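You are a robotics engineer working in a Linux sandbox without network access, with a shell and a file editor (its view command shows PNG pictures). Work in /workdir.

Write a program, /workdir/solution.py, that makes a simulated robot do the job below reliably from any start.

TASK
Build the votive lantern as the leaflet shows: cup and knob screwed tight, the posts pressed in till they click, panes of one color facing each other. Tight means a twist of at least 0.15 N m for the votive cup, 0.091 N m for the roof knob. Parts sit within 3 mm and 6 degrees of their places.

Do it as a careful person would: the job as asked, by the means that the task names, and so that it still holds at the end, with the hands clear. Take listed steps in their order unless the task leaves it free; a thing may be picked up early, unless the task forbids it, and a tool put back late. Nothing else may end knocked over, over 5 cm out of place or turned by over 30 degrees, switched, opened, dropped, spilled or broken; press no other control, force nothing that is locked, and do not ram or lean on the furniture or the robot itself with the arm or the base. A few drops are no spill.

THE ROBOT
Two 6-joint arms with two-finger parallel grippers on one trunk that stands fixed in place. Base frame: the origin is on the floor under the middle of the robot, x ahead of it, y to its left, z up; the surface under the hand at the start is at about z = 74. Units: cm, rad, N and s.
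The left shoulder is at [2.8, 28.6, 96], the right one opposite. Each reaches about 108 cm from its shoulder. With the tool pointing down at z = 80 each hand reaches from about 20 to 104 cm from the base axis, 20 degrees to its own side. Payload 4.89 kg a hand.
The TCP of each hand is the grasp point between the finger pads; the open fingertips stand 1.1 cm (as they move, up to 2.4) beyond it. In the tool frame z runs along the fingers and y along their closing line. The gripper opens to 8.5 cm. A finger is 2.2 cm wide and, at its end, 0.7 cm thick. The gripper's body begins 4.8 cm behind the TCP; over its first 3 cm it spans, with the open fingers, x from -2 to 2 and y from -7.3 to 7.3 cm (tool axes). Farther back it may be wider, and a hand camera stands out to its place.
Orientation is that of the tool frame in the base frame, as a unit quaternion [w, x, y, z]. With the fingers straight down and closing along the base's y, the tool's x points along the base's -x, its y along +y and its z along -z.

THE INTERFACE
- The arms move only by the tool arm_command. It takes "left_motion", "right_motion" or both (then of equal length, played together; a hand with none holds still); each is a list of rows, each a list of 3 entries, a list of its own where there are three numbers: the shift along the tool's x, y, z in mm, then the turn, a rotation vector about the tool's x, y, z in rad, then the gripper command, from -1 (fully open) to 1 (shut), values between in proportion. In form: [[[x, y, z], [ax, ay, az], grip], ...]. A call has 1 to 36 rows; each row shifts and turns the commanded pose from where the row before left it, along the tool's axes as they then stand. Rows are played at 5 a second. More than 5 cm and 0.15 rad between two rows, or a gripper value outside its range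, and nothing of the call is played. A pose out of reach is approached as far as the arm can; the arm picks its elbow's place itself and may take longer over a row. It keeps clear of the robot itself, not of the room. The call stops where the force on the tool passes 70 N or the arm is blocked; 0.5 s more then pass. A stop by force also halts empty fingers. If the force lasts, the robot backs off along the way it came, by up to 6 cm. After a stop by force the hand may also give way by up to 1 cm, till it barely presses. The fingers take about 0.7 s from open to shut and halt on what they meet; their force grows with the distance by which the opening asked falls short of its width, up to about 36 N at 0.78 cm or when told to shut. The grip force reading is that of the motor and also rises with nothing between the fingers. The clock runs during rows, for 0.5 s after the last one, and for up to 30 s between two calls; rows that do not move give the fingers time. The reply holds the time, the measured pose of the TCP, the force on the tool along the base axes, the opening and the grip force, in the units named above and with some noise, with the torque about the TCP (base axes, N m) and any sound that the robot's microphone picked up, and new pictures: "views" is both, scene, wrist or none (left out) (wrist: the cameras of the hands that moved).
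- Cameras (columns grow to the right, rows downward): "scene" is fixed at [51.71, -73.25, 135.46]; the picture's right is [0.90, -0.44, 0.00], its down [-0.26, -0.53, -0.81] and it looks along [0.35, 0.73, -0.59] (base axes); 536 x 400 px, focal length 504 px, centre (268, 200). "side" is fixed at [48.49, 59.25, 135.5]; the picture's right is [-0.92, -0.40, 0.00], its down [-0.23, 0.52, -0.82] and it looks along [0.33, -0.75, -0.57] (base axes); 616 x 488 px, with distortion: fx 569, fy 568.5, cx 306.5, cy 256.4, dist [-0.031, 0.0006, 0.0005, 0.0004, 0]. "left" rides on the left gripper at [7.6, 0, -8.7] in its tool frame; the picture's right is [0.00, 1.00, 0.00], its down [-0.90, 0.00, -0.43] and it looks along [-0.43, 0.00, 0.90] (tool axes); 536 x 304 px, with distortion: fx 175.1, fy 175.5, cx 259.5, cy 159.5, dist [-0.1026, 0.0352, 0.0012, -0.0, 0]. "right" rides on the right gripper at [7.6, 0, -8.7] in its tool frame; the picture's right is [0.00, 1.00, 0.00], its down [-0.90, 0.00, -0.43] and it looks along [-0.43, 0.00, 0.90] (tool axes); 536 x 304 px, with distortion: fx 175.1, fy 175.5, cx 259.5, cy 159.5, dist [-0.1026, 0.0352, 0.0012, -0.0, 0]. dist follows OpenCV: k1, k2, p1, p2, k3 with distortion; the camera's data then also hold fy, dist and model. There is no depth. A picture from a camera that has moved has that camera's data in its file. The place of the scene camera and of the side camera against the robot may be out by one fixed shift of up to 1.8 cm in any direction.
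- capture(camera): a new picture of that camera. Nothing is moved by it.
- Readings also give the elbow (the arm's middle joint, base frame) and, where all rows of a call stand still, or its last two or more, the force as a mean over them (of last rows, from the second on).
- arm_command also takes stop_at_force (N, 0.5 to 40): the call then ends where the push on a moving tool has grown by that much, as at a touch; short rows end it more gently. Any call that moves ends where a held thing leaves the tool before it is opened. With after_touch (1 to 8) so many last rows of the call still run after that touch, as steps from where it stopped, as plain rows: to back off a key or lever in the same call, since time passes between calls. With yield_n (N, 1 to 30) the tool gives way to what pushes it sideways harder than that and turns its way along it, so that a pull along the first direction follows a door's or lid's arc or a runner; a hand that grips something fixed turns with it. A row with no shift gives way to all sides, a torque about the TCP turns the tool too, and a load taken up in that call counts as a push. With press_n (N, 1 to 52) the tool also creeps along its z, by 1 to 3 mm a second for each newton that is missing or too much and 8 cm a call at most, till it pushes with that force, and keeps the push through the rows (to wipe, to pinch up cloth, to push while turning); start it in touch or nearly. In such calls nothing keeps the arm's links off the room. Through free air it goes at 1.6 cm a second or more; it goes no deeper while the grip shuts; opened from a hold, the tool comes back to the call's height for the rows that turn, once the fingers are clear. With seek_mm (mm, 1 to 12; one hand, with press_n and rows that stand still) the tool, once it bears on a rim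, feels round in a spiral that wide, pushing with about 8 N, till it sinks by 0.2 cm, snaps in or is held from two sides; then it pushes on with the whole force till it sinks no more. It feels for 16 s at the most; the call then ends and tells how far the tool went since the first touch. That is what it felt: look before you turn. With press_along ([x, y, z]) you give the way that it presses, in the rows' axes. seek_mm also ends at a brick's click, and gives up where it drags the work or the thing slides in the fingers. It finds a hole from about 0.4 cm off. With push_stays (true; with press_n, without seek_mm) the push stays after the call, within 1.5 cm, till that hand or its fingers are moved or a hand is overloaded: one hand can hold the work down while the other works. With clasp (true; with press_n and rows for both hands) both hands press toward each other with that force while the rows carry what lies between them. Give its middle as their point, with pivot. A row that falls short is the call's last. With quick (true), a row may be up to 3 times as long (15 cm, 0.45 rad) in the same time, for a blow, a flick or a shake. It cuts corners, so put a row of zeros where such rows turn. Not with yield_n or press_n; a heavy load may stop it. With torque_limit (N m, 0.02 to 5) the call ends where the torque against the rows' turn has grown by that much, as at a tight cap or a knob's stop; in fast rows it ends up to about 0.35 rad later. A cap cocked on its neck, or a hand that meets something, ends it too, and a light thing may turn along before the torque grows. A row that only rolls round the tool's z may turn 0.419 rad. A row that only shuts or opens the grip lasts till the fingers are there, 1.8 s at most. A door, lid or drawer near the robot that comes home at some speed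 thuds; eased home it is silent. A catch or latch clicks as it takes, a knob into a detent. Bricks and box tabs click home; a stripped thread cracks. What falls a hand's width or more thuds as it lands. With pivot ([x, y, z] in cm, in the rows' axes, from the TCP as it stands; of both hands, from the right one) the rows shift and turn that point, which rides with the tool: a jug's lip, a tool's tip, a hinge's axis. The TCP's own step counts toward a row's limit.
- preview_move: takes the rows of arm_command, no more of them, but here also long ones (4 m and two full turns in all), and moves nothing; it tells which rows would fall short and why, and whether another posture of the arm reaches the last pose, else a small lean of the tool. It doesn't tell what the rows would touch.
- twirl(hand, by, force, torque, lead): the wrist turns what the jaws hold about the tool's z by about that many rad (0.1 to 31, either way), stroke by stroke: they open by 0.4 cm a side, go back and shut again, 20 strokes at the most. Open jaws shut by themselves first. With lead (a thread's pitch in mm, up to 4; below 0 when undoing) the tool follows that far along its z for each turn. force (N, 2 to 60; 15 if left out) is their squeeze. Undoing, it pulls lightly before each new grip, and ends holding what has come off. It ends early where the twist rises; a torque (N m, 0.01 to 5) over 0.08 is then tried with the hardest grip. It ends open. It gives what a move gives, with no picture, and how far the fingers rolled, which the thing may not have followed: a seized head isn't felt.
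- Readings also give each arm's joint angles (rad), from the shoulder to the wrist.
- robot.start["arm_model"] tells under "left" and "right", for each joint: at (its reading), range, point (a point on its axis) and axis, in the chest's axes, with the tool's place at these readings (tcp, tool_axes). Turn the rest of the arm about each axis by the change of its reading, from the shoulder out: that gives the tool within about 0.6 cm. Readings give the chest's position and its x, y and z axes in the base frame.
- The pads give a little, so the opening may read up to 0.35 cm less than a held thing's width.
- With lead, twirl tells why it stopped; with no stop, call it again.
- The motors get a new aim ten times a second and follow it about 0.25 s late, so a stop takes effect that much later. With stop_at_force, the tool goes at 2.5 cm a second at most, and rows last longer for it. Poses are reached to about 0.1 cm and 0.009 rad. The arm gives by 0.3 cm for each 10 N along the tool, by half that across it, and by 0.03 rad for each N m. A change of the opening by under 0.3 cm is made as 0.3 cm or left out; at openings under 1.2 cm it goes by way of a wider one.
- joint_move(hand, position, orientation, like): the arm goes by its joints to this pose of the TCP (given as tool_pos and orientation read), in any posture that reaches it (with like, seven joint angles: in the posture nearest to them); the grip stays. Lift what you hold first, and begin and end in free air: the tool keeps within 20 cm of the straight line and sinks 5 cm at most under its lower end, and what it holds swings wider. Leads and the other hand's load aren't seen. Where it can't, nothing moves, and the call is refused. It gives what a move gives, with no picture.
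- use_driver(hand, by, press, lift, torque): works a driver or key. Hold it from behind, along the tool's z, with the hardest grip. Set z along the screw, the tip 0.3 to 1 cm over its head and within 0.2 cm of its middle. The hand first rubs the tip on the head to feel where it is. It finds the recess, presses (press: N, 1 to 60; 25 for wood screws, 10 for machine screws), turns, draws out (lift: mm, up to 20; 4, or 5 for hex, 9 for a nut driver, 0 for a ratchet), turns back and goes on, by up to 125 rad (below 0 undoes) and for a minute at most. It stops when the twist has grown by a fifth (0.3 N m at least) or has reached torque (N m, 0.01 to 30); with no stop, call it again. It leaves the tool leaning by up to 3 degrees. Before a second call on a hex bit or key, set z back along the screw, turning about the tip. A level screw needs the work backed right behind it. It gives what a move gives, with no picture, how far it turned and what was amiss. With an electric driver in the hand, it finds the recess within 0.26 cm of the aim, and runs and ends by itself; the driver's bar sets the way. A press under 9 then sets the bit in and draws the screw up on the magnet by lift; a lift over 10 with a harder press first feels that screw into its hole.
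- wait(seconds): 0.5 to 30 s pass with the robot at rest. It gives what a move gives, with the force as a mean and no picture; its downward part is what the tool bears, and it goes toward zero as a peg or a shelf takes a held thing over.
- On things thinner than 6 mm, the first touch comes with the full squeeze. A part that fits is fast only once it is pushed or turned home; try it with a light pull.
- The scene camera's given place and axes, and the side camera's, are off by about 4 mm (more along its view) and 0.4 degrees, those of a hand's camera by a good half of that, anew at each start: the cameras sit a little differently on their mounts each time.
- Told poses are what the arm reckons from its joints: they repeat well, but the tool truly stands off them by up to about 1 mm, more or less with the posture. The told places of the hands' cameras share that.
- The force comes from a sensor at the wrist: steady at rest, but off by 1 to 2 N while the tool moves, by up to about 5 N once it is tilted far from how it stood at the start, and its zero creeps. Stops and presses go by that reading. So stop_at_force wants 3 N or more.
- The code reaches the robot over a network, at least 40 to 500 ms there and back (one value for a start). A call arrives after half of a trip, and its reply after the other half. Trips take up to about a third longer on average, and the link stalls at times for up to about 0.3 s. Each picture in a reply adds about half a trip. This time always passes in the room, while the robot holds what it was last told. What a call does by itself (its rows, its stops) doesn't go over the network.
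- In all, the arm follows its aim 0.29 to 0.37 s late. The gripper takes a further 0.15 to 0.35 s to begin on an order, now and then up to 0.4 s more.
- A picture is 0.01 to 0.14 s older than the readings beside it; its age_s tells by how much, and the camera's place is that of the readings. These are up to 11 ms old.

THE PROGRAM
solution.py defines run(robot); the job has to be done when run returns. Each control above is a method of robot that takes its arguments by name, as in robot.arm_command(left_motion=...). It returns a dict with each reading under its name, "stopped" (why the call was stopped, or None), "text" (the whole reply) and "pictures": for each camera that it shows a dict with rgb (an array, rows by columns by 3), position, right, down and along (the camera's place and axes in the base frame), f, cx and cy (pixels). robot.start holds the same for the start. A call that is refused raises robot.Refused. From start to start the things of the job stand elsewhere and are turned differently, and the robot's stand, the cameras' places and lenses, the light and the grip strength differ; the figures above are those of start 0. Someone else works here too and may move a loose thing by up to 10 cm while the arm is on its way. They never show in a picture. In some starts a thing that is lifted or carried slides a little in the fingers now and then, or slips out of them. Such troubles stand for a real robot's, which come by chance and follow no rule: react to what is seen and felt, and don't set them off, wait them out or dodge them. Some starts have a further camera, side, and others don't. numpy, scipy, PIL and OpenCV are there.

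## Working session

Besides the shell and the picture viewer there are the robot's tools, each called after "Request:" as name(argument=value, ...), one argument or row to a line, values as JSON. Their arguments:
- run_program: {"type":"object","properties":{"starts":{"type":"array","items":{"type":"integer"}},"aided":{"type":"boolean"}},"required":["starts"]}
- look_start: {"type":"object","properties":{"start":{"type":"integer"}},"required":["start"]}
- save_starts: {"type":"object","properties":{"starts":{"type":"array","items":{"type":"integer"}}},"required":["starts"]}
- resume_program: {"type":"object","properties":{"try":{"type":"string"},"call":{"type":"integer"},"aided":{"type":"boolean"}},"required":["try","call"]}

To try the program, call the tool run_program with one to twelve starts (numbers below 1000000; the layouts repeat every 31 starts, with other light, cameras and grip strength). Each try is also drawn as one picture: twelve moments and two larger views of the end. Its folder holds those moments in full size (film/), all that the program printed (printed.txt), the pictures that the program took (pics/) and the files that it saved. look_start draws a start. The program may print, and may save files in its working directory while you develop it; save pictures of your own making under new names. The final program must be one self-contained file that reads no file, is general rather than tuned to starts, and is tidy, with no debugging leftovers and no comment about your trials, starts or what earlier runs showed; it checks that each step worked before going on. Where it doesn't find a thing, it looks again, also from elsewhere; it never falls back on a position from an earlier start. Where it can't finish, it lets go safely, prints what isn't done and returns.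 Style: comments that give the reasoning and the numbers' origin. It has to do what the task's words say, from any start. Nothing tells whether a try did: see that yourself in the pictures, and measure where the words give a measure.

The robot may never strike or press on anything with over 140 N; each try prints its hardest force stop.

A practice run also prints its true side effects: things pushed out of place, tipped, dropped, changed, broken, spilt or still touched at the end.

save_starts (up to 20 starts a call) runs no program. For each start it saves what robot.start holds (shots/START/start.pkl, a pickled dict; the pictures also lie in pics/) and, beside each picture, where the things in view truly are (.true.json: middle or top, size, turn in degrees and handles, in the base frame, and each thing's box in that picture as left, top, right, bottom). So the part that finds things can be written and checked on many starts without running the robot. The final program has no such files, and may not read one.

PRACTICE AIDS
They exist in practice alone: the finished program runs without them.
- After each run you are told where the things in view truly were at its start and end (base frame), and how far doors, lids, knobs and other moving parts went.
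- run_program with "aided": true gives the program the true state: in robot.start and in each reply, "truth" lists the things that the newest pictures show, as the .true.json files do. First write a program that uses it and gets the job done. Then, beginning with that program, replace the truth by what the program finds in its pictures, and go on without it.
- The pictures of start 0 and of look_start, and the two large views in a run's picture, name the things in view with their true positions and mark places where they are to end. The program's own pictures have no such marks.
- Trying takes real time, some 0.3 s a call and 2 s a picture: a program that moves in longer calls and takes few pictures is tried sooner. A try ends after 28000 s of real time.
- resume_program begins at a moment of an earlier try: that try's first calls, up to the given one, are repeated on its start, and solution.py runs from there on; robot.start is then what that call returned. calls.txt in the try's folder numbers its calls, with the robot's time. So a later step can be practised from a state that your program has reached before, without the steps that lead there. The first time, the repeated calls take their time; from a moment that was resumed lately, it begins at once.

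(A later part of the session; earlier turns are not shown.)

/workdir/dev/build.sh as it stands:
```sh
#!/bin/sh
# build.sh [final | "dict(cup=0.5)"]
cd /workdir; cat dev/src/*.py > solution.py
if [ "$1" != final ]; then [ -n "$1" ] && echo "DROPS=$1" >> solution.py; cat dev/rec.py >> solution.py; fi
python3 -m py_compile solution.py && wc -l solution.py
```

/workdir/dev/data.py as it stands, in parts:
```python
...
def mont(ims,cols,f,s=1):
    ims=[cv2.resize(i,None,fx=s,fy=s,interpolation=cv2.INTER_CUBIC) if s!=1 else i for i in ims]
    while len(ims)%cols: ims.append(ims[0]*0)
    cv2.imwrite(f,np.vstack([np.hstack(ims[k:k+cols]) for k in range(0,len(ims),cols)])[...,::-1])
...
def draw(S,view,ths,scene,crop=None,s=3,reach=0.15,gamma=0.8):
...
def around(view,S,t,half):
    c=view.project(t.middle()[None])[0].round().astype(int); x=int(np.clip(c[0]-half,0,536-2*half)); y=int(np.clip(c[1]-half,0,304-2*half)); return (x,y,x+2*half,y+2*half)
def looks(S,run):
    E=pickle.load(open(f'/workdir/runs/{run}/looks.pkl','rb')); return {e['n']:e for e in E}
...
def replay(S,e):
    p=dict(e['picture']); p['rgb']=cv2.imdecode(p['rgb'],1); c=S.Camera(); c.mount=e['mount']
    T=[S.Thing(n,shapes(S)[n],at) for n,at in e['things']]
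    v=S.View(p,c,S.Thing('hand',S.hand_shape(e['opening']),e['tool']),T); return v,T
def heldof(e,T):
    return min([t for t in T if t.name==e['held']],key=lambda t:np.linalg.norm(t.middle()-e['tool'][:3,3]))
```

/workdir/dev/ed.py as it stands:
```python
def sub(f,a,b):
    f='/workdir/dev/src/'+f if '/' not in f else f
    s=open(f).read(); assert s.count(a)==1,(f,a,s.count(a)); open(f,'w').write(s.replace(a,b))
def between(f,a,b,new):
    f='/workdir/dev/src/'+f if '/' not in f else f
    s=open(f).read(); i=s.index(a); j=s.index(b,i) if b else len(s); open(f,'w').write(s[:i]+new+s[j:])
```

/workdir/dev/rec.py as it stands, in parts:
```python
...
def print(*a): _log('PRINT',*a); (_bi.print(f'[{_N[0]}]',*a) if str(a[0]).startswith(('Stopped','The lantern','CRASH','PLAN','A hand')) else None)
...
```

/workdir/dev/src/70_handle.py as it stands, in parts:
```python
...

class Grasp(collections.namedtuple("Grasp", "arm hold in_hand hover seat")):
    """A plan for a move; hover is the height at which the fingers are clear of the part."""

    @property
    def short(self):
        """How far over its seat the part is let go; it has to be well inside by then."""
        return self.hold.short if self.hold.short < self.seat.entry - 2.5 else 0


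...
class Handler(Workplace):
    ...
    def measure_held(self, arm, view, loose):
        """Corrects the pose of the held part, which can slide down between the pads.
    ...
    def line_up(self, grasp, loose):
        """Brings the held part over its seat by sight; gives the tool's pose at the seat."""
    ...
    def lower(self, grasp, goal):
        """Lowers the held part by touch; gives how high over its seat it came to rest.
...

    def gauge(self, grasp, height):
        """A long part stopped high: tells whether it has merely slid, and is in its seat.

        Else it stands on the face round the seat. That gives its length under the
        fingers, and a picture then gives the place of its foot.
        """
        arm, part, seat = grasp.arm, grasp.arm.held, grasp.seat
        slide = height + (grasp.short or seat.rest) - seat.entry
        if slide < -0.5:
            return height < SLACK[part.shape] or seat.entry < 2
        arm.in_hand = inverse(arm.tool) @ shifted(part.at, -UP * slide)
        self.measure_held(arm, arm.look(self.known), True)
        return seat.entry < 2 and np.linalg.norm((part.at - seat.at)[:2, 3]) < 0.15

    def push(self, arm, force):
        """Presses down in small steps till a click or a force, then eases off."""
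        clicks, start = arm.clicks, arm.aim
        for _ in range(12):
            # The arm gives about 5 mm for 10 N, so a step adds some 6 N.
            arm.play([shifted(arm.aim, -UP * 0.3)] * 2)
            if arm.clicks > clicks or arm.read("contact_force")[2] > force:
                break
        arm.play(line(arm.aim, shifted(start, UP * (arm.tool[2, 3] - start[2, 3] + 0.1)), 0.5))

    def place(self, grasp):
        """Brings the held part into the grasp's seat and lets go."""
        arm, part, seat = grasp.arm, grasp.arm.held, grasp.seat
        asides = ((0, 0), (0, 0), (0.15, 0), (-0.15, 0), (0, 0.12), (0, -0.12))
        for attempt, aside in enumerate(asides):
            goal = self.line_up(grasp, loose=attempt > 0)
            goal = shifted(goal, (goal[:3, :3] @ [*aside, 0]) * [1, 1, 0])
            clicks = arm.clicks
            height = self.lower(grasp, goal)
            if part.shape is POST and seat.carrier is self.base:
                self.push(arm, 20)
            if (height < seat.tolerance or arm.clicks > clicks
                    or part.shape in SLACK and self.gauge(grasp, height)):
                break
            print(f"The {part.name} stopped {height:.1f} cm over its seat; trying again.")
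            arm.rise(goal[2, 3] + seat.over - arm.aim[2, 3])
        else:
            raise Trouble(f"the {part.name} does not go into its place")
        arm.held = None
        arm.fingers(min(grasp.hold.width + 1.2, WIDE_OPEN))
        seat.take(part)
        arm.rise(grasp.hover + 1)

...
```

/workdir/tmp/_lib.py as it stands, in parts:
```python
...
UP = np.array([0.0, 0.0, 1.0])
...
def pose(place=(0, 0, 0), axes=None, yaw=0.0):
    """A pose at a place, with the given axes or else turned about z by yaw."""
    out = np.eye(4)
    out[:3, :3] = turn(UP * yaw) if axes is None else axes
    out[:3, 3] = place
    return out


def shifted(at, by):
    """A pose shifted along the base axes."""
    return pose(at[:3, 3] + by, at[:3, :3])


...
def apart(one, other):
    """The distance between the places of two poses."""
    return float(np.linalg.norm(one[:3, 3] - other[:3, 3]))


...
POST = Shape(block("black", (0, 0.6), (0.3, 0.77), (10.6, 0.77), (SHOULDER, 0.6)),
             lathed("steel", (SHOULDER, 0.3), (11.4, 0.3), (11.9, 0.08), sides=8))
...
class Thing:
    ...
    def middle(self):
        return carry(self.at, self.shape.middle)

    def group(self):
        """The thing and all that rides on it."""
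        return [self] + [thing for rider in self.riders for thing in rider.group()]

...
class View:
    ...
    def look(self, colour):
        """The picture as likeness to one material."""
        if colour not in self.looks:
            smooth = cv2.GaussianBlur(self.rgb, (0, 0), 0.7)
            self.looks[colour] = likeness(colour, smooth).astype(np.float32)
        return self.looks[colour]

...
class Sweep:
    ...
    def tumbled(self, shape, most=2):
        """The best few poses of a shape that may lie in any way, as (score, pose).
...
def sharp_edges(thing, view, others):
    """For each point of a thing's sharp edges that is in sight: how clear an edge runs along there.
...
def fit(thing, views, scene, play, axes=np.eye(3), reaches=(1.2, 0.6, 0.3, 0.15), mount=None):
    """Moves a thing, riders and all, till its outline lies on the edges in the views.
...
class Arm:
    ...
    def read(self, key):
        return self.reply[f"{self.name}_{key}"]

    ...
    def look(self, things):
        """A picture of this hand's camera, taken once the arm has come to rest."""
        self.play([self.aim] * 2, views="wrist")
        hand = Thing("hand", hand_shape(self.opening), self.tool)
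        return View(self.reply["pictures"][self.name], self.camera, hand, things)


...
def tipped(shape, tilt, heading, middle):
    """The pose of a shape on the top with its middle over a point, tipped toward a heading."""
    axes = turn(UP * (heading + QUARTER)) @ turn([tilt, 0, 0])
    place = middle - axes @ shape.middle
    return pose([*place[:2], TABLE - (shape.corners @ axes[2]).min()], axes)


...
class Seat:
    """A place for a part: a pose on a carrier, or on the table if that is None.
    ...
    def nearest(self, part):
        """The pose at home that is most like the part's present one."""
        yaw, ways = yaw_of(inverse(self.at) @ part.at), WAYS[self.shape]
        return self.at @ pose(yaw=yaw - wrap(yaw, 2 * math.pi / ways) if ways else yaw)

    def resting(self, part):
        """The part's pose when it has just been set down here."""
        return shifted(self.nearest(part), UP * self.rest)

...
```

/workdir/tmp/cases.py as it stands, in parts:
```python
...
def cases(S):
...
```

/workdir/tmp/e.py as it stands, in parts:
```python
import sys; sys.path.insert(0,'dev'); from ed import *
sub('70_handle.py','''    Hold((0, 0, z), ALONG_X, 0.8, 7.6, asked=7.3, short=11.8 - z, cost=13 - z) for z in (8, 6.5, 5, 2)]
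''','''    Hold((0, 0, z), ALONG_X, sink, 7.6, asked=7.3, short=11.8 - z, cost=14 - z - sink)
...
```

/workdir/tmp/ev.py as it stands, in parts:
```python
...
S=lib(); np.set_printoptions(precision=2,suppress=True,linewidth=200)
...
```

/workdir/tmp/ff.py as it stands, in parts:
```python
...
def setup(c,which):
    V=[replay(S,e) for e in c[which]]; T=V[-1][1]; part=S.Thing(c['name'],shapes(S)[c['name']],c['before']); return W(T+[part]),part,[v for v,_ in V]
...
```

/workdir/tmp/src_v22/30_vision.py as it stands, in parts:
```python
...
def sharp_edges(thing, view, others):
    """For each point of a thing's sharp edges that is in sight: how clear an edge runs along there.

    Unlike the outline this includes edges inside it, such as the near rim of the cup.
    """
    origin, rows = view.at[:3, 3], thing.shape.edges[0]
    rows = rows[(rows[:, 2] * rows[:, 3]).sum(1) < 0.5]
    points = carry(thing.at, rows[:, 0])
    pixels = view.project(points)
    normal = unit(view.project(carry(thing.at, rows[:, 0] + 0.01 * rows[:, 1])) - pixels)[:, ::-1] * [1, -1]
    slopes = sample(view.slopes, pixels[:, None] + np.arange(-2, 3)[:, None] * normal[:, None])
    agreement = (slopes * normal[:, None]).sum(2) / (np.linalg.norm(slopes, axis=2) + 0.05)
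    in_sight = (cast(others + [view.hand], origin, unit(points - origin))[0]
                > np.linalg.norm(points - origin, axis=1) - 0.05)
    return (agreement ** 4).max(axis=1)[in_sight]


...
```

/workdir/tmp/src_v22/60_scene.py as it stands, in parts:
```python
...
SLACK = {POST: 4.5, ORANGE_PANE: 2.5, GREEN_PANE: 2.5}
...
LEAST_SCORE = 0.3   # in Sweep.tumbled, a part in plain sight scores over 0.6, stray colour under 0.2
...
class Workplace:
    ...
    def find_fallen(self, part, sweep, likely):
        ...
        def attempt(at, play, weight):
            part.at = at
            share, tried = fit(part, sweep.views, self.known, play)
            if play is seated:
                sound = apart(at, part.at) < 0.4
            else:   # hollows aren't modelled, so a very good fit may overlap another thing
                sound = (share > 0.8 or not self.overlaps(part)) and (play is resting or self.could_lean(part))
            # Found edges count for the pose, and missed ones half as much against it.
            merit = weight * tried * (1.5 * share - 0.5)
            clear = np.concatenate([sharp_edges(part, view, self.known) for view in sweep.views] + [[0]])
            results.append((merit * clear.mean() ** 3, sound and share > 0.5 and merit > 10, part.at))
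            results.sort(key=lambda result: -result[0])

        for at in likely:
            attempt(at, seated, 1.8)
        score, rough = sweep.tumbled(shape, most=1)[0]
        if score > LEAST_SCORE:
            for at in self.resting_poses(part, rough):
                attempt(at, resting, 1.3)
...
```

```bash
cd /workdir && cat dev/data.py; echo ----; cat tmp/cases.py
```

```text
"""dev: loads logged pictures with truth"""
import pickle,glob,sys,math,numpy as np,cv2
def lib(*parts):
    import types
    m=types.ModuleType('S')
    src=''.join(open(f).read() for f in sorted(glob.glob('/workdir/dev/src/*.py')) if not parts or any(p in f for p in parts))
    open('/workdir/tmp/_lib.py','w').write(src)
    exec(compile(src,'/workdir/tmp/_lib.py','exec'),m.__dict__); return m
def things(S,truth):
    SH={'lantern base':S.BASE,'votive candle':S.CANDLE,'orange glass pane':S.ORANGE_PANE,'green glass pane':S.GREEN_PANE,'lantern top frame':S.FRAME,'lantern roof':S.ROOF,'votive cup':S.CUP,'lantern post':S.POST,'roof knob':S.KNOB,'lantern post holder':S.POST_HOLDER,'lantern leaflet':S.LEAFLET}
    out=[]
    for t in truth:
        sh=SH.get(t['name'],S.PANE_RACK if 'pane' in t['name'] else None)
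        if sh is None: continue
        out.append(S.Thing(t['name'],sh,S.pose(t['centre'][:2]+[t['foot_top_z'][0]],yaw=math.radians(t['yaw']))@S.pose([0,-9.65*(sh is S.LEAFLET),0])))
    return out
def mont(ims,cols,f,s=1):
    ims=[cv2.resize(i,None,fx=s,fy=s,interpolation=cv2.INTER_CUBIC) if s!=1 else i for i in ims]
    while len(ims)%cols: ims.append(ims[0]*0)
    cv2.imwrite(f,np.vstack([np.hstack(ims[k:k+cols]) for k in range(0,len(ims),cols)])[...,::-1])
def q2R(S,q): return S.Rotation.from_quat(list(q[1:])+[q[0]]).as_matrix()
def mkview(S,l,cams,known=[]):
    tag,h,r,last=l
    H=S.Thing('hand',S.hand_shape(round(last[h+'_opening'],1)),S.pose(last[h+'_tool_pos'],q2R(S,last[h+'_orientation'])))
    return S.View(r['pictures'][h],cams[h],H,list(known))
def draw(S,view,ths,scene,crop=None,s=3,reach=0.15,gamma=0.8):
    x0,y0,x1,y1=crop or (0,0,536,304)
    im=cv2.resize(view.rgb[y0:y1,x0:x1],None,fx=s,fy=s,interpolation=cv2.INTER_CUBIC)
    im=(255*np.clip(im/255.,0,1)**gamma).astype(np.uint8)
    for t in ths:
        P,g,o=S.outline(t,view,scene,reach)
        if not len(P): continue
        for p,oo in zip(view.project(P),o):
            x,y=((p-[x0,y0]+.5)*s-.5).round().astype(int)
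            if 0<=x<im.shape[1]-1 and 0<=y<im.shape[0]-1: im[y:y+2,x:x+2]=(0,255,255) if abs(oo)<1.2 else (255,0,255)
    return im
def around(view,S,t,half):
    c=view.project(t.middle()[None])[0].round().astype(int); x=int(np.clip(c[0]-half,0,536-2*half)); y=int(np.clip(c[1]-half,0,304-2*half)); return (x,y,x+2*half,y+2*half)
def looks(S,run):
    E=pickle.load(open(f'/workdir/runs/{run}/looks.pkl','rb')); return {e['n']:e for e in E}
def shapes(S): return {'base':S.BASE,'candle':S.CANDLE,'orange pane':S.ORANGE_PANE,'green pane':S.GREEN_PANE,'frame':S.FRAME,'roof':S.ROOF,'cup':S.CUP,'post':S.POST,'knob':S.KNOB,'post holder':S.POST_HOLDER,'pane rack':S.PANE_RACK,'leaflet':S.LEAFLET}
def replay(S,e):
    p=dict(e['picture']); p['rgb']=cv2.imdecode(p['rgb'],1); c=S.Camera(); c.mount=e['mount']
    T=[S.Thing(n,shapes(S)[n],at) for n,at in e['things']]
    v=S.View(p,c,S.Thing('hand',S.hand_shape(e['opening']),e['tool']),T); return v,T
def heldof(e,T):
    return min([t for t in T if t.name==e['held']],key=lambda t:np.linalg.norm(t.middle()-e['tool'][:3,3]))
----
import sys,os; sys.path.insert(0,'dev'); from data import *
def cases(S):
    out=[]
    for f in sorted(glob.glob('runs/02[0-9]_*/cases.pkl')):
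        run=f.split('/')[1]; E=looks(S,run)
        for c in pickle.load(open(f,'rb')):
            if c['truth'] and c['truth']['centre'][2]>70:
                x=c['truth']; ts=[t for t in E[c['ns'][-1]]['truth'] if t['name']==x['name'] and np.linalg.norm(np.array(t['centre'])-x['centre'])<1]
                out.append(dict(run=run,name=c['name'],far=[E[n] for n in c['ns'][:3]],near=[E[n] for n in c['ns'][3:]],truth=ts[0] if ts else x,likely=c['likely'],before=c['before']))
    N={'candle':'votive candle','orange pane':'orange glass pane','green pane':'green glass pane','cup':'votive cup','post':'lantern post','knob':'roof knob'}
    for run,name,far,near,p in [('019_start19','post',188,200,(75.8,12.3,74.8)),('019_start20','post',191,197,(81.1,26.1,76.1)),('019_start10','orange pane',263,269,(80.5,-11.8,76.2)),('019_start19','cup',48,54,(76.9,18.4,76.2)),('019_start22','knob',458,464,(92.6,-22,75.3)),('019_start18','candle',94,106,(64.9,-1,81.6)),('019_start19','cup',76,82,(62,3,78.7)),('019_start24','orange pane',273,279,(72.1,-29.2,80.2)),('019_start24','green pane',418,424,(65.5,-5,84.7)),('019_start24','green pane',496,502,(56.3,30.3,74.1)),('018_start10','cup',36,42,(69.9,-2.5,75.7)),('018_start2','green pane',265,271,(97.3,-24.6,79.3)),('021_start27','cup',50,56,(71.5,-26.8,75.7)),('021_start27','cup',80,86,(75.3,3.4,78.7)),('021_start27','cup',107,113,(60.5,-27.9,75.7)),('021_start27','cup',137,143,(75.3,3.4,78.7)),('022_start29','cup',44,50,(77.3,4.6,75.7)),('022_start29','cup',72,78,(61.4,0,78.7)),('022_start29','cup',100,106,(52.9,-29.6,75.7)),('022_start29','cup',128,134,(61.3,-1.8,78.7)),('022_start29','cup',158,164,(61.8,-2.5,78.7)),('023_start35','green pane',291,297,(84.8,-10,75.4)),('021_start25','cup',49,55,(72.3,30.2,76.3)),('021_start25','orange pane',330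,330,(57.5,9,74.1)),('021_start28','post',169,181,(56.9,27.1,74.8))]:
        E=looks(S,run); get=lambda n:[E[k] for k in sorted(E) if k>=n][:3]
        ts=[t for t in get(near)[-1]['truth'] if t['name']==N[name]]
        x=min(ts,key=lambda t:np.linalg.norm(np.array(t['centre'])-p)) if p else max(ts,key=lambda t:t['tilt'])
        b=[at for n,at in get(far)[0]['things'] if n==name]
        out.append(dict(run=run,name=name,far=get(far),near=get(near),truth=x,likely=[],before=S.pose(np.array(x['centre'])+[3,2,0])))
    return out
```

```bash
cd /workdir && cat > tmp/k1.py <<'E'
import sys; sys.path.insert(0,'tmp'); from ff import *
E=looks(S,'024_start40'); get=lambda n:[E[k] for k in sorted(E) if k>=n][:3]
near=get(431); print([e['n'] for e in near]); print([t for t in near[-1]['truth'] if t['name']=='roof knob'])
c=dict(name='knob',near=near,before=S.pose([63.9,-23,92.5]))
w,part,V=setup(c,'near'); roof=[t for t in w.known if t.name=='roof'][0]
seat=S.Seat(S.KNOB,roof,S.pose(S.UP*4.8),rest=0.5)
ims=[]
for at in [seat.resting(part),seat.nearest(part),S.tipped(S.KNOB,math.pi*170/180,2.5,np.array([63.9,-22.79,0]))]:
    part.at=at
    if at[2,2]<0: part.at=S.shifted(at,[0,0,92.93-part.middle()[2]])
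    share,tried=S.fit(part,V,w.known,(0.1,0.1,0,0,0,0.01))
    clear=np.concatenate([S.sharp_edges(part,v,w.known) for v in V]+[[0]])
    print(part.middle(),share,tried,tried*(1.5*share-.5),clear.mean(),len(clear),S.apart(at,part.at))
    for v in V: ims.append(draw(S,v,[part],w.known,around(v,S,part,35),5))
mont(ims,3,'tmp/a.png')
E
export OMP_NUM_THREADS=1; python3 tmp/k1.py
```

```text
[432, 434, 436]
[{'name': 'roof knob', 'centre': [63.9, -23.0, 93.6], 'size': [2.6, 2.6, 2.0], 'yaw': 46.0, 'tilt': 0, 'foot_top_z': [92.5, 94.6]}]
[ 63.97 -22.86  93.52] 0.746031746031746 126 78.0 0.45580757849562714 43 0.11828196633354074
[ 64.05 -23.05  93.02] 0.5952380952380952 126 49.49999999999999 0.4854391086159258 43 0.16445367615105655
[ 63.89 -22.8   92.93] 0.7698412698412699 126 82.50000000000001 0.7223160990046379 97 17.88584928681737
```

View /workdir/tmp/a.png

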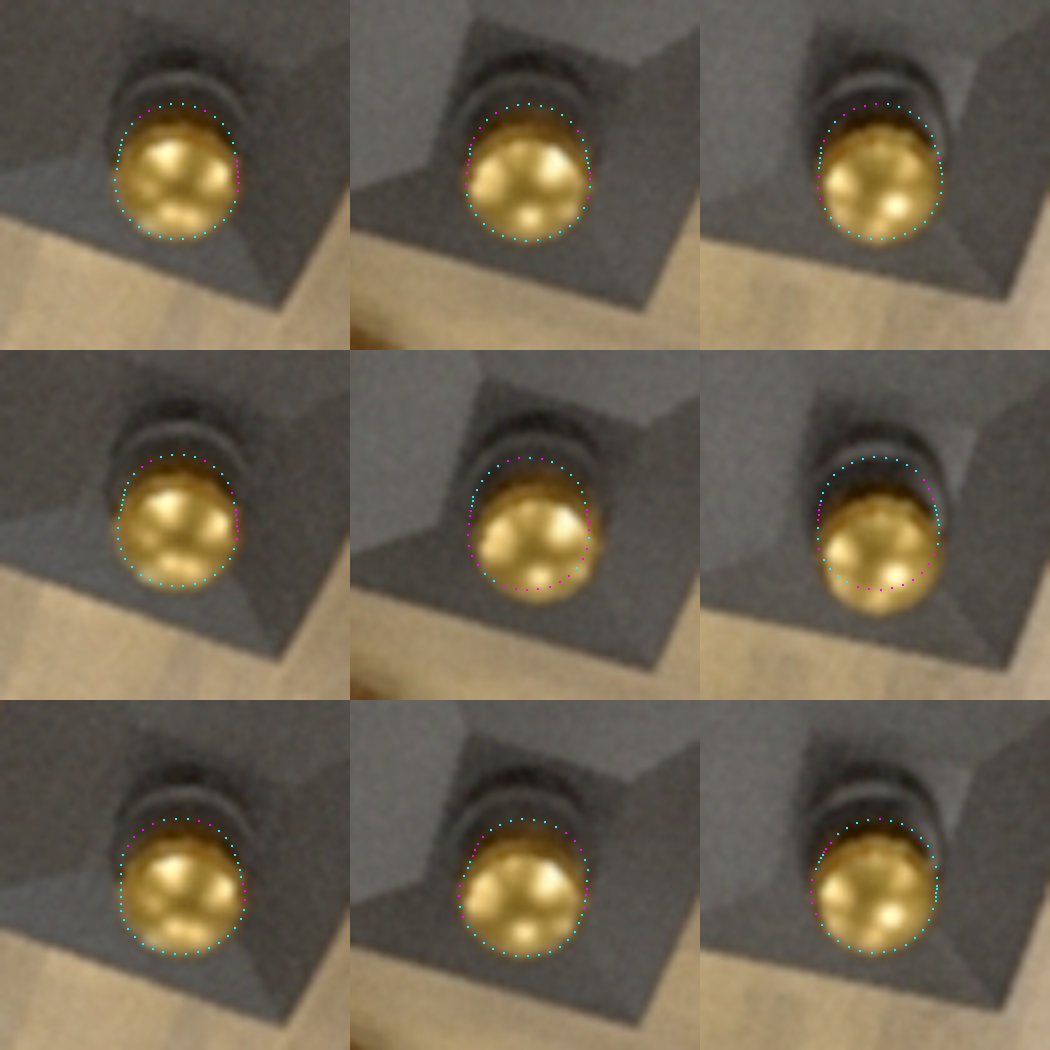

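```bash
cd /workdir && export OMP_NUM_THREADS=1 && cat > tmp/k2.py <<'E'
import sys; sys.path.insert(0,'tmp'); from ff import *
for c in cases(S):
    if not c['likely']: continue
    x=c['truth']; p=np.array(x['centre']); w,part,V=setup(c,'near'); o=[]
    for at in c['likely']:
        part.at=at
        if np.linalg.norm(part.middle()-p)>8: continue
        d=np.linalg.norm(part.middle()-p)
        share,tried=S.fit(part,V,w.known,(0.1,0.1,0,0,0,0.01))
        o.append(f'd {d:.1f} share {share:.2f}/{tried}')
    if o: print(c['name'],c['run'],x['tilt'],o)
E
python3 tmp/k2.py; sed -i 's/rows = rows\[(rows\[:, 2\] \* rows\[:, 3\]).sum(1) < 0.5\]/rows = rows[(rows[:, 2] * rows[:, 3]).sum(1) < 0.8]/' dev/src/30_vision.py; python3 tmp/k1.py; python3 tmp/ff.py all knob
```

```text
cup 020_start25 0 ['d 0.3 share 0.77/180']
knob 020_start25 90 ['d 6.0 share 0.00/126']
green pane 020_start25 30 ['d 2.6 share 0.02/244']
post 020_start25 0 ['d 0.3 share 0.80/241']
roof 020_start25 0 ['d 2.8 share 0.06/478']
candle 020_start25 0 ['d 0.1 share 0.96/228']
roof 020_start27 17 ['d 6.9 share 0.00/478']
green pane 020_start27 29 ['d 2.5 share 0.05/244']
candle 020_start27 91 ['d 5.7 share 0.00/215']
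knob 020_start27 0 ['d 3.0 share 0.00/126']
orange pane 020_start27 106 ['d 6.3 share 0.03/231']
cup 020_start28 0 ['d 1.8 share 0.07/180']
orange pane 020_start28 26 ['d 3.2 share 0.17/244']
post 020_start28 0 ['d 6.6 share 0.13/248']
candle 020_start28 0 ['d 3.1 share 0.03/228']
frame 020_start28 0 ['d 2.9 share 0.27/1031']
roof 020_start28 0 ['d 0.7 share 0.26/480']
green pane 020_start28 73 ['d 5.3 share 0.01/354']
candle 020_start29 0 ['d 3.5 share 0.02/228']
green pane 020_start29 0 ['d 0.2 share 0.72/270']
post 020_start29 0 ['d 0.1 share 0.82/262']
orange pane 020_start29 32 ['d 2.4 share 0.08/244']
cup 020_start29 0 ['d 0.7 share 0.42/180']
green pane 020_start30 29 ['d 2.5 share 0.06/244']
post 020_start30 0 ['d 0.1 share 0.80/259']
knob 020_start30 0 ['d 6.4 share 0.01/122']
candle 020_start30 0 ['d 3.4 share 0.00/228']
cup 020_start30 87 ['d 3.4 share 0.04/180']
roof 020_start30 0 ['d 4.6 share 0.03/480']
post 020_start31 0 ['d 1.9 share 0.39/261']
knob 020_start31 0 ['d 0.7 share 0.77/126']
frame 020_start31 0 ['d 2.9 share 0.19/1002']
green pane 020_start31 29 ['d 2.5 share 0.19/244']
cup 020_start31 0 ['d 0.3 share 0.66/180']
orange pane 020_start31 14 ['d 5.1 share 0.20/244']
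roof 020_start31 3 ['d 3.6 share 0.04/478']
candle 020_start31 0 ['d 1.5 share 0.37/228']
roof 020_start34 0 ['d 1.4 share 0.15/480']
candle 020_start34 0 ['d 2.3 share 0.02/228']
cup 020_start34 0 ['d 6.5 share 0.00/176']
knob 020_start37 90 ['d 6.7 share 0.00/98']
orange pane 020_start37 0 ['d 2.9 share 0.19/244']
roof 020_start37 4 ['d 7.9 share 0.03/478']
candle 020_start37 0 ['d 4.7 share 0.00/228']
post 020_start37 0 ['d 0.3 share 0.76/250']
cup 020_start37 0 ['d 1.5 share 0.08/180']
[432, 434, 436]
[{'name': 'roof knob', 'centre': [63.9, -23.0, 93.6], 'size': [2.6, 2.6, 2.0], 'yaw': 46.0, 'tilt': 0, 'foot_top_z': [92.5, 94.6]}]
[ 63.97 -22.86  93.52] 0.746031746031746 126 78.0 0.6477149990428696 139 0.11828196633354074
[ 64.05 -23.05  93.02] 0.5952380952380952 126 49.49999999999999 0.6009647859366987 139 0.16445367615105655
[ 63.89 -22.8   92.93] 0.7698412698412699 126 82.50000000000001 0.6456557457838926 141 17.88584928681737
ok  knob        20s25  n81 [63.7 -2.5 75.3] tilt 90/90 found True err 0.09 share 0.99 far [(0.7, 0.2), (0.32, 15.4)] near 0.89 cpu 5
ok  knob        20s27  n217 [65.2 10.  75. ] tilt 0/0 found True err 0.09 share 0.96 far [(0.73, 0.2), (0.4, 3.9)] near 0.8 cpu 4
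ok  knob        20s30  n144 [70.2 18.3 75. ] tilt 0/0 found True err 0.03 share 0.88 far [(0.79, 0.5), (0.4, 3.8)] near 0.8 cpu 4
ok  knob        20s31  n80 [91.  23.5 75. ] tilt 0/0 found True err 0.07 share 0.91 far [(0.54, 26.0), (0.51, 0.3)] near 0.71 cpu 5
ok  knob        20s37  n53 [104.   13.6  75.3] tilt 90/90 found True err 0.08 share 0.88 far [(0.81, 17.1), (0.71, 0.4)] near 0.85 cpu 4
ok  knob        19s22  n464 [ 92.6 -22.   75.3] tilt 90/90 found True err 0.16 share 0.94 far [(0.82, 0.3), (0.45, 3.6)] near 0.85 cpu 5
6 of 6
```

```bash
cd /workdir && export OMP_NUM_THREADS=1 && cat > tmp/k3.py <<'E'
import sys; sys.path.insert(0,'dev'); from data import *
S=lib(); ims=[]
for r,ns in [('023_start42',(154,179)),('023_start38',None),('022_start29',None),('023_start36',None),('021_start25',None)]:
    E=looks(S,r)
    ns=ns or [n for n in E if E[n]['held']=='post'][:1]
    for n in ns:
        e=E[n]; v,T=replay(S,e); p=heldof(e,T)
        ims.append(draw(S,v,[p],T,(190,130,330,304),3,gamma=0.6))
mont(ims,3,'tmp/a.png')
E
python3 tmp/k3.py
```

```text
(no output)
```

View /workdir/tmp/a.png

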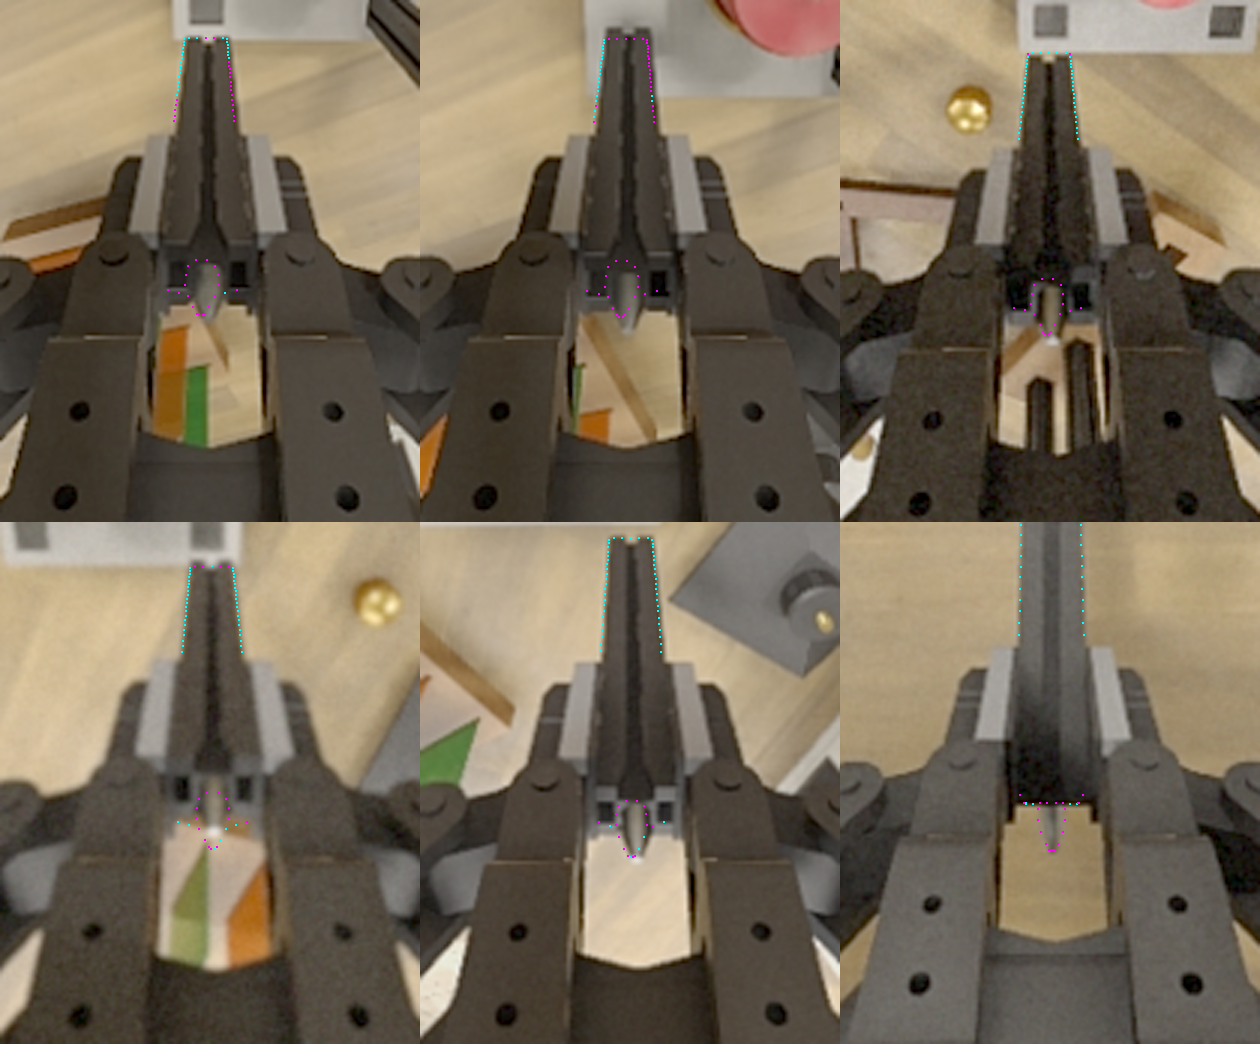

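```bash
cd /workdir && cat > tmp/k4.py <<'E'
import glob,re
for f in sorted(glob.glob('runs/01[5-9]*/trace.txt')+glob.glob('runs/02*/trace.txt')):
    L=open(f).read().split('\n'); 
    for i,l in enumerate(L):
        m=re.search(r'held (post|orange pane|green pane) .*err \[([^\]]*)\]',l)
        if m:
            e=list(map(float,m.group(2).split()))
            if abs(e[2])>0.45 and 'arm_c' not in L[i-1]: print(f[5:-10],'SLID',re.sub(' +',' ',l)[:150])
            if 'arm_c' in L[i-1] and m.group(1)=='post' and 'refit' not in L[i+1]: print(f[5:-10],'GAUGE',re.sub(' +',' ',l)[:150],'|',L[i+1][12:50])
E
python3 tmp/k4.py | cut -c1-220
```

```text
015_start4 SLID [193 523] held post q 0.23/56 shift [0. 0. 0.] rot [-0. 0. -0.] err [-1.2 -1.88 3.06] yaw 3.1 tilt 0.3/28
017_start1 SLID [190 490] held post q 0.87/78 shift [0. 0. 0.] rot [ 0. -0. 0.] err [ 0.04 -0.07 2.71] yaw -0.3 tilt 0.1/1
017_start10 SLID [212 538] held orange pane q 0.53/107 shift [0. 0. 0.] rot [-0. -0. 0.] err [-0.05 0.01 0.68] yaw 0.4 tilt 0.0/0
017_start10 SLID [256 611] held green pane q 0.69/81 shift [0. 0. 0.] rot [-0. -0. -0.] err [ 0.03 -0.18 0.59] yaw -0.3 tilt 0.2/1
017_start8 SLID [200 581] held orange pane q 0.62/107 shift [0. 0. 0.] rot [-0. -0. 0.] err [-0.06 -0. 0.54] yaw -0.2 tilt 0.2/1
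018_start14 GAUGE [170 443] held post q 0.94/51 shift [-0.06 0.01 0.03] rot [-0.05 -0.6 0. ] err [-0.02 -0.07 0.01] yaw -0.2 tilt 0.9/1 | PRINT The post stopped 1.1 cm over its
018_start2 SLID [186 495] held post q 0.92/78 shift [0. 0. 0.] rot [ 0. -0. 0.] err [0.17 0.04 2.92] yaw 0.2 tilt 0.0/0
018_start2 SLID [284 741] held green pane q 0.85/111 shift [0. 0. 0.] rot [-0. 0. 0.] err [ 0.01 -0.18 0.6 ] yaw -0.3 tilt 0.2/1
019_start10 GAUGE [135 372] held post q 0.97/61 shift [ 0.28 -0. -0.06] rot [ 0.03 1.02 -0.01] err [-0.01 0.04 0.01] yaw 0.2 tilt 1.1/2 | PRINT The post stopped 1.1 cm over its
019_start18 SLID [1514 2215] held post q 0.99/69 shift [0. 0. 0.] rot [-0. -0. 0.] err [ 0.04 -0. 2.86] yaw -0.9 tilt 0.2/1
019_start19 SLID [213 585] held post q 0.18/90 shift [0. 0. 0.] rot [0. 0. 0.] err [0.12 0.06 1.15] yaw -0.8 tilt 0.3/179
019_start19 GAUGE [250 634] held post q 0.73/64 shift [ 0.19 -0. -0.16] rot [ 0.01 0.49 -0.03] err [0.05 0.05 0.96] yaw -0.2 tilt 0.6/179 | PRINT The post stopped 1.2 cm over its
019_start19 SLID [253 638] held post q 0.74/68 shift [0.06 0.02 0.02] rot [0. 0.22 0.01] err [0.08 0.04 0.93] yaw -0.3 tilt 0.5/179
019_start19 GAUGE [266 658] held post q 0.75/61 shift [ 0.07 0.05 -0.14] rot [-0.01 0.25 0.06] err [-0.03 0.18 0.98] yaw -0.7 tilt 0.3/179 | PRINT The post stopped 1.0 cm over its
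019_start19 SLID [269 662] held post q 0.80/65 shift [ 0.01 -0.01 -0.04] rot [-0.01 0.04 0. ] err [-0.1 0.19 0.99] yaw -0.8 tilt 0.4/179
019_start19 GAUGE [282 682] held post q 0.75/63 shift [ 0.12 -0.02 -0.12] rot [ 0.03 0.47 -0.06] err [-0.14 0.17 1.02] yaw 0.2 tilt 0.2/178 | PRINT The post stopped 1.1 cm over its
019_start19 SLID [285 686] held post q 0.78/65 shift [-0.01 0. 0.02] rot [ 0.02 0.07 -0.03] err [-0.14 0.2 0.96] yaw 0.2 tilt 0.2/178
019_start19 GAUGE [314 726] held post q 0.73/64 shift [ 0.12 -0.03 -0.11] rot [ 0.03 0.41 -0.07] err [-0.18 0.16 0.93] yaw 0.2 tilt 0.5/178 | PRINT The post stopped 1.1 cm over its
019_start19 SLID [345 809] held post q 0.61/90 shift [0. 0. 0.] rot [ 0. 0. -0.] err [ 0.18 -0.02 1.04] yaw 0.2 tilt 0.2/180
019_start19 GAUGE [358 829] held post q 0.71/62 shift [ 0.17 0.03 -0.31] rot [0.01 0.42 0.01] err [-0.06 0.14 1.02] yaw 0.6 tilt 0.6/179 | PRINT The post stopped 1.1 cm over its
019_start19 SLID [361 833] held post q 0.77/66 shift [ 0.04 0.01 -0.06] rot [ 0.01 0.15 -0.01] err [-0.1 0.17 1.07] yaw 0.1 tilt 0.3/179
019_start19 GAUGE [374 853] held post q 0.71/62 shift [ 0.03 -0.02 -0.04] rot [ 0.02 0.17 -0.04] err [-0.07 0.1 0.97] yaw 0.5 tilt 0.1/179 |   TRUTH new place lantern post [64.9, 
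019_start22 SLID [206 672] held post q 0.97/70 shift [0. 0. 0.] rot [ 0. 0. -0.] err [-0.12 0.08 3.73] yaw -0.9 tilt 0.3/0
019_start22 GAUGE [219 689] held post q 0.93/72 shift [ 0.11 -0.03 0.02] rot [-0.01 1.02 -0.01] err [-0.15 -0.01 1. ] yaw -0.9 tilt 0.8/0 |   seen post True 1.00/81 err [-0.13 -0
019_start22 SLID [349 954] held green pane q 0.53/107 shift [0. 0. 0.] rot [-0. -0. -0.] err [ 0.08 -0.07 0.7 ] yaw -0.5 tilt 0.2/0
019_start24 SLID [479 1148] held green pane q 0.80/92 shift [0. 0. 0.] rot [-0. 0. -0.] err [ 0.61 -0.04 2.36] yaw -0.1 tilt 90.1/55
021_start25 GAUGE [281 736] held post q 0.82/67 shift [ 0.26 0.03 -0.14] rot [-0.01 1.78 0.03] err [0.01 0.04 0.12] yaw -0.1 tilt 1.9/1 | PRINT The post stopped 1.0 cm over its
021_start28 GAUGE [619 1949] held post q 0.54/57 shift [-0.21 0.02 -0.26] rot [-0.01 -1.54 -0.01] err [-0.01 0.04 0.04] yaw 0.3 tilt 1.5/2 | PRINT The post stopped 1.0 cm over its
022_start29 GAUGE [278 756] held post q 0.83/66 shift [ 0.14 0.03 -0.02] rot [0.04 0.79 0.01] err [ 0.1 -0.08 0.06] yaw -0.3 tilt 0.9/0 | PRINT The post stopped 1.3 cm over its
023_start39 SLID [114 335] held post q 0.84/86 shift [0. 0. 0.] rot [0. 0. 0.] err [ 0.08 -0.07 3.87] yaw 2.4 tilt 0.3/0
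023_start39 SLID [226 585] held orange pane q 0.50/107 shift [0. 0. 0.] rot [0. 0. 0.] err [0.1 0.16 0.68] yaw -0.4 tilt 0.3/1
023_start40 GAUGE [238 601] held post q 0.73/67 shift [ 0. -0.06 -0.07] rot [ 0.04 0.55 -0.03] err [-0.04 -0.03 0.11] yaw -0.2 tilt 0.3/0 |   TRUTH new place lantern post [59.7, 
023_start42 GAUGE [179 460] held post q 0.37/63 shift [0.13 0.08 0. ] rot [-0.07 0.34 0.03] err [ 0.07 -0.02 -0.02] yaw -0.2 tilt 0.3/3 | PRINT The post stopped 1.1 cm over its
023_start42 GAUGE [195 484] held post q 0.68/65 shift [ 0.1 0.02 -0.14] rot [0. 1.9 0.01] err [0.08 0.08 0.11] yaw -0.2 tilt 1.9/5 | PRINT The post stopped 1.0 cm over its
023_start42 GAUGE [213 511] held post q 0.72/68 shift [ 0.36 0. -0. ] rot [0.01 1.04 0. ] err [-0.07 0.18 -0.09] yaw -0.2 tilt 1.1/4 | PRINT The post stopped 1.4 cm over its
```

```bash
cd /workdir && awk -F'[][]' '{split($2,q," "); if(q[1]>=215 && q[1]<=256) print}' runs/023_start40/trace.txt | sed 's/  */ /g' | cut -c1-150; echo; awk -F'[][]' '{split($2,q," "); if(q[1]>=112 && q[1]<=140) print}' runs/023_start39/trace.txt | sed 's/  */ /g' | cut -c1-150
```

```text
[216 554] TRUTH new place lantern post [59.7, -18.7, 81.8] -1.0 0
[216 554] seen post True 0.72/94 err [ 0.08 -0.05 0.08] yaw 0.4 tilt 0.0/0
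[216 554] GRASP post left [93.09 13.46 80.55] w 1.6 z 8.5 lean 0.15 spare 3.9 roll -0.2 cpu 0.1
[218 560] refit post holder q 0.90/202 moved [-0.08 -0.03] err [-0.09 -0.02 -0. ] yaw 0.4 tilt 0.0/0
[218 560] refit post q 0.81/88 moved [-0.03 -0. ] err [-0.12 -0.07 0.05] yaw 0.4 tilt 0.0/0
[225 582] held post q 0.81/88 shift [0. 0. 0.] rot [-0. -0. 0.] err [-0.1 0.05 0.14] yaw 0.3 tilt 0.2/0
[225 582] refit base q 0.76/333 moved [-0.06 0.05] err [-0.03 0.06 -0. ] yaw -0.3 tilt 0.0/0
[228 590] arm_c l [59.55, -27.34, 86.77] F [0.7, -0.2, 1.5] T [0.01, 0.05, 0.01] op 1.6 ['touch']
[229 590] arm_c l [59.54, -27.35, 86.77] F [-0.2, 1.2, 6.7] T [-0.01, 0.1, -0.01] op 1.6 []
[230 592] arm_c l [59.54, -27.35, 86.77] F [-0.2, 1.0, 6.5] T [0.03, 0.11, 0.0] op 1.6 []
[233 595] arm_c l [59.52, -27.27, 86.78] F [-0.3, 1.3, 6.3] T [0.01, 0.11, 0.0] op 1.6 []
[234 596] arm_c l [59.5, -27.27, 86.77] F [-1.2, 2.0, 11.2] T [0.07, 0.1, 0.0] op 1.6 []
[235 598] arm_c l [59.49, -27.27, 86.77] F [-2.0, 2.7, 16.2] T [0.16, 0.08, 0.01] op 1.6 []
[236 599] arm_c l [59.48, -27.28, 86.77] F [-2.4, 3.7, 21.4] T [0.17, 0.14, 0.01] op 1.6 []
[238 601] held post q 0.73/67 shift [ 0. -0.06 -0.07] rot [ 0.04 0.55 -0.03] err [-0.04 -0.03 0.11] yaw -0.2 tilt 0.3/0
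[242 609] TRUTH new place lantern post [59.7, -27.3, 81.9] 0.0 0
[242 609] seen post True 0.85/94 err [-0.05 -0.02 -0.02] yaw -0.3 tilt 0.0/0
[244 611] refit base q 0.81/546 moved [ 0.01 -0.01] err [-0.02 0.04 -0. ] yaw -0.4 tilt 0.0/0
[247 618] arm_c l [59.32, -27.32, 89.35] F [0.3, 0.1, 1.8] T [-0.02, 0.08, 0.0] op 0.86 ['touch']
[248 619] arm_c l [59.43, -27.29, 89.36] F [0.2, -0.5, 6.1] T [0.12, 0.15, 0.02] op 0.86 []
[249 620] arm_c l [59.43, -27.33, 89.35] F [-0.4, 0.4, 11.6] T [0.14, 0.16, -0.01] op 0.86 []
[250 621] arm_c l [59.41, -27.37, 89.34] F [-0.9, 0.8, 16.4] T [0.17, 0.16, -0.01] op 0.86 []
[251 622] arm_c l [59.42, -27.4, 89.33] F [-1.0, 1.1, 21.0] T [0.18, 0.21, -0.02] op 0.86 []
[252 624] arm_c l [59.33, -27.36, 89.16] F [-3.1, 2.5, 24.6] T [0.16, 0.33, -0.02] op 0.86 ['heard: snap']
[255 628] STEP 4 the orange panes
[255 628] GRASP orange pane right [ 83.96 -28.24 79.35] w 0.3 z 8.5 lean 0.00 spare 12.6 roll -1.4 cpu 0.1

[114 335] held post q 0.84/86 shift [0. 0. 0.] rot [0. 0. 0.] err [ 0.08 -0.07 3.87] yaw 2.4 tilt 0.3/0
[114 335] refit base q 0.84/321 moved [-0. -0.01] err [ 0.02 -0.07 -0. ] yaw 0.4 tilt 0.0/0
[117 341] arm_c l [72.35, 13.03, 89.26] F [-0.3, -0.8, 1.3] T [0.17, -0.09, 0.0] op 0.6 ['touch']
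[118 342] arm_c l [72.37, 13.02, 89.25] F [-0.8, -0.8, 6.7] T [0.17, -0.01, -0.01] op 0.6 []
[119 343] arm_c l [72.38, 13.02, 89.25] F [-0.7, -0.9, 6.8] T [0.19, -0.01, 0.01] op 0.6 []
[122 347] arm_c l [72.28, 13.07, 89.26] F [-0.6, -0.5, 6.4] T [0.06, -0.04, -0.01] op 0.6 []
[123 348] arm_c l [72.36, 13.05, 89.24] F [-1.0, -0.5, 12.3] T [0.11, -0.04, -0.01] op 0.6 []
[124 350] arm_c l [72.37, 12.99, 89.13] F [-1.3, 0.0, 16.4] T [0.13, -0.1, 0.0] op 0.6 ['heard: snap']
[129 358] TRUTH new place lantern post [72.3, 13.1, 81.8] -24.0 0
[129 358] seen post True 0.87/90 err [-0.01 -0.05 0.08] yaw 2.4 tilt 0.0/0
[129 358] GRASP post left [84.43 28.06 80.55] w 1.6 z 8.5 lean 0.00 spare 12.1 roll -0.1 cpu 0.1
[131 362] refit post holder q 0.79/373 moved [ 0.01 -0. ] err [ 0.04 -0.01 0. ] yaw 0.1 tilt 0.0/0
[131 362] refit post q 0.84/86 moved [-0.01 -0. ] err [ 0.03 -0.05 0.05] yaw 0.1 tilt 0.0/0
[138 382] held post q 0.84/86 shift [0. 0. 0.] rot [ 0. 0. -0.] err [ 0.07 -0.04 0.08] yaw 0.4 tilt 0.3/1
[138 382] refit base q 0.85/371 moved [-0.01 0.06] err [ 0.01 -0.01 -0. ] yaw -0.5 tilt 0.0/0
```

```bash
cd /workdir && rm -rf tmp/src_v24 && cp -r dev/src tmp/src_v24 && cat dev/ed.py && cat > tmp/e1.py <<'E'
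import sys; sys.path.insert(0,'dev'); from ed import *
between('70_handle.py','    def gauge(self, grasp, height):','    def push(self, arm, force):','''    def entered(self, grasp, height, last_try):
        """Whether a part that came to rest at a height over its seat is in it.

        A long part that has slid in the fingers stops high even in its seat. Else it stands
        on the face round the seat. That gives its length under the fingers, and a picture
        then gives the place of its foot.
        """
        arm, part, seat = grasp.arm, grasp.arm.held, grasp.seat
        if part.shape not in SLACK:
            return height < seat.tolerance
        slide = height + (grasp.short or seat.rest) - seat.entry
        # A miss is far likelier than a slide by just the depth of the seat.
        missed = abs(slide) < 0.35 and apart(arm.in_hand, grasp.in_hand) < 1 and not last_try
        clicks = arm.clicks
        if part.shape is POST and seat.carrier is self.base and not missed:
            self.push(arm, 20)
        if height < seat.tolerance or arm.clicks > clicks:
            return True
        if slide < -0.35:
            return height < SLACK[part.shape] or seat.entry < 2
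        arm.in_hand = inverse(arm.tool) @ shifted(part.at, -UP * slide)
        self.measure_held(arm, arm.look(self.known), True)
        return not missed and seat.entry < 2 and np.linalg.norm((part.at - seat.at)[:2, 3]) < 0.15

''')
between('70_handle.py','        asides = ((0, 0), (0, 0), (0.15, 0)','            print(f"The {part.name} stopped','''        for attempt, aside in enumerate(ASIDES, start=1):
            goal = self.line_up(grasp, loose=attempt > 1)
            goal = shifted(goal, (goal[:3, :3] @ [*aside, 0]) * [1, 1, 0])
            height = self.lower(grasp, goal)
            if self.entered(grasp, height, attempt == len(ASIDES)):
                break
''')
sub('70_handle.py','''

class Grasp(''','''
# Shifts along the tool's x and y for the tries at a seat; sight is good to 1 or 2 mm.
ASIDES = ((0, 0), (0, 0), (0.18, 0), (-0.18, 0), (0, 0.14), (0, -0.14), (0, 0))


class Grasp(''')
sub('60_scene.py','''            results.sort(key=lambda result: -result[0])

        for at in likely:
            attempt(at, seated, 1.8)
        score, rough = sweep.tumbled(shape, most=1)[0]
        if score > LEAST_SCORE:''','''            results.sort(key=lambda result: -result[0])
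            return share * sound

        # A part that is off a likely pose confirms under half of the outline there.
        settled = max([attempt(at, seated, 1.8) for at in likely], default=0) > 0.62
        score, rough = sweep.tumbled(shape, most=1)[0]
        if score > LEAST_SCORE and not settled:''')
E
python3 tmp/e1.py && sed -n 18,32p dev/src/70_handle.py && export OMP_NUM_THREADS=1 && time python3 tmp/ff.py bad
```

```text
def sub(f,a,b):
    f='/workdir/dev/src/'+f if '/' not in f else f
    s=open(f).read(); assert s.count(a)==1,(f,a,s.count(a)); open(f,'w').write(s.replace(a,b))
def between(f,a,b,new):
    f='/workdir/dev/src/'+f if '/' not in f else f
    s=open(f).read(); i=s.index(a); j=s.index(b,i) if b else len(s); open(f,'w').write(s[:i]+new+s[j:])
    GREEN_PANE: PANE_HOLDS,
    FRAME: [Hold(4.55 * way + 0.6 * UP, [way, -way], 0.4, 2.1) for way in SQUARELY],
    ROOF: [Hold((0, 0, 4.2), ANY_WAY, 0.75, 3.4)],
    KNOB: [Hold((0, 0, 1.4), ANY_WAY, 1.15, 2.55)]
    + [Hold(0.5 * way + UP, [across, -across], 0.3, 2.55, cost=4)
       for way, across in zip(ANY_WAY, np.roll(ANY_WAY, 6, axis=0))]
    + [Hold(0.5 * way + UP, [UP, -UP], 0.3, 2.05, cost=4) for way in SQUARELY]}
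LEANS = (0, 0.15, -0.15, 0.3, -0.3, 0.45, -0.45, 0.6, -0.6, 0.75, -0.75, 0.9, -0.9)

# Shifts along the tool's x and y for the tries at a seat; sight is good to 1 or 2 mm.
ASIDES = ((0, 0), (0, 0), (0.18, 0), (-0.18, 0), (0, 0.14), (0, -0.14), (0, 0))


class Grasp(collections.namedtuple("Grasp", "arm hold in_hand hover seat")):
    """A plan for a move; hover is the height at which the fingers are clear of the part."""
BAD frame       20s27  n110 [80.6 15.7 75.5] tilt 9/0 found True err 0.90 share 0.61 far [(0.85, 0.3), (0.41, 11.4)] near 0.76 cpu 11
ok  green pane  20s29  n135 [ 87.7 -25.5  79.3] tilt 0/0 found True err 0.15 share 0.72 far [(0.39, 2.2), (0.05, 10.4)] near 0.5 cpu 1
BAD green pane  18s2   n271 [ 97.3 -24.6  79.3] tilt 0/0 found True err 0.58 share 0.84 far [(0.78, 1.0), (0.16, 11.2)] near 0.75 cpu 5
81 of 83
real	4m1.623s
user	7m47.021s
sys	0m2.065s
```

```bash
cd /workdir && sh dev/build.sh final && awk 'length>100 {print FILENAME": "FNR": "length}' dev/src/*.py | wc -l; awk 'length>105 {print FILENAME": "FNR": "length}' dev/src/*.py; python3 -m pyflakes solution.py 2>&1 | head; python3 - <<'E'
import ast,re
s=open('/workdir/solution.py').read(); t=ast.parse(s)
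names=set()
for n in ast.walk(t):
    if isinstance(n,(ast.FunctionDef,ast.ClassDef)): names.add(n.name)
    if isinstance(n,ast.Assign):
        for x in n.targets:
            for y in ast.walk(x):
                if isinstance(y,ast.Name): names.add(y.id)
                if isinstance(y,ast.Attribute): names.add(y.attr)
print([n for n in names if len(re.findall(r'\b'+n+r'\b',s))<2])
E
sh dev/build.sh
```

```text
1814 solution.py
39
dev/src/30_vision.py: 31: 131
dev/src/30_vision.py: 147: 107
dev/src/30_vision.py: 215: 113
dev/src/30_vision.py: 239: 106
dev/src/30_vision.py: 301: 108
dev/src/60_scene.py: 11: 106
dev/src/60_scene.py: 250: 106
dev/src/60_scene.py: 286: 111
dev/src/70_handle.py: 132: 112
dev/src/80_job.py: 15: 109
python3.13: No module named pyflakes
[]
1948 solution.py
```

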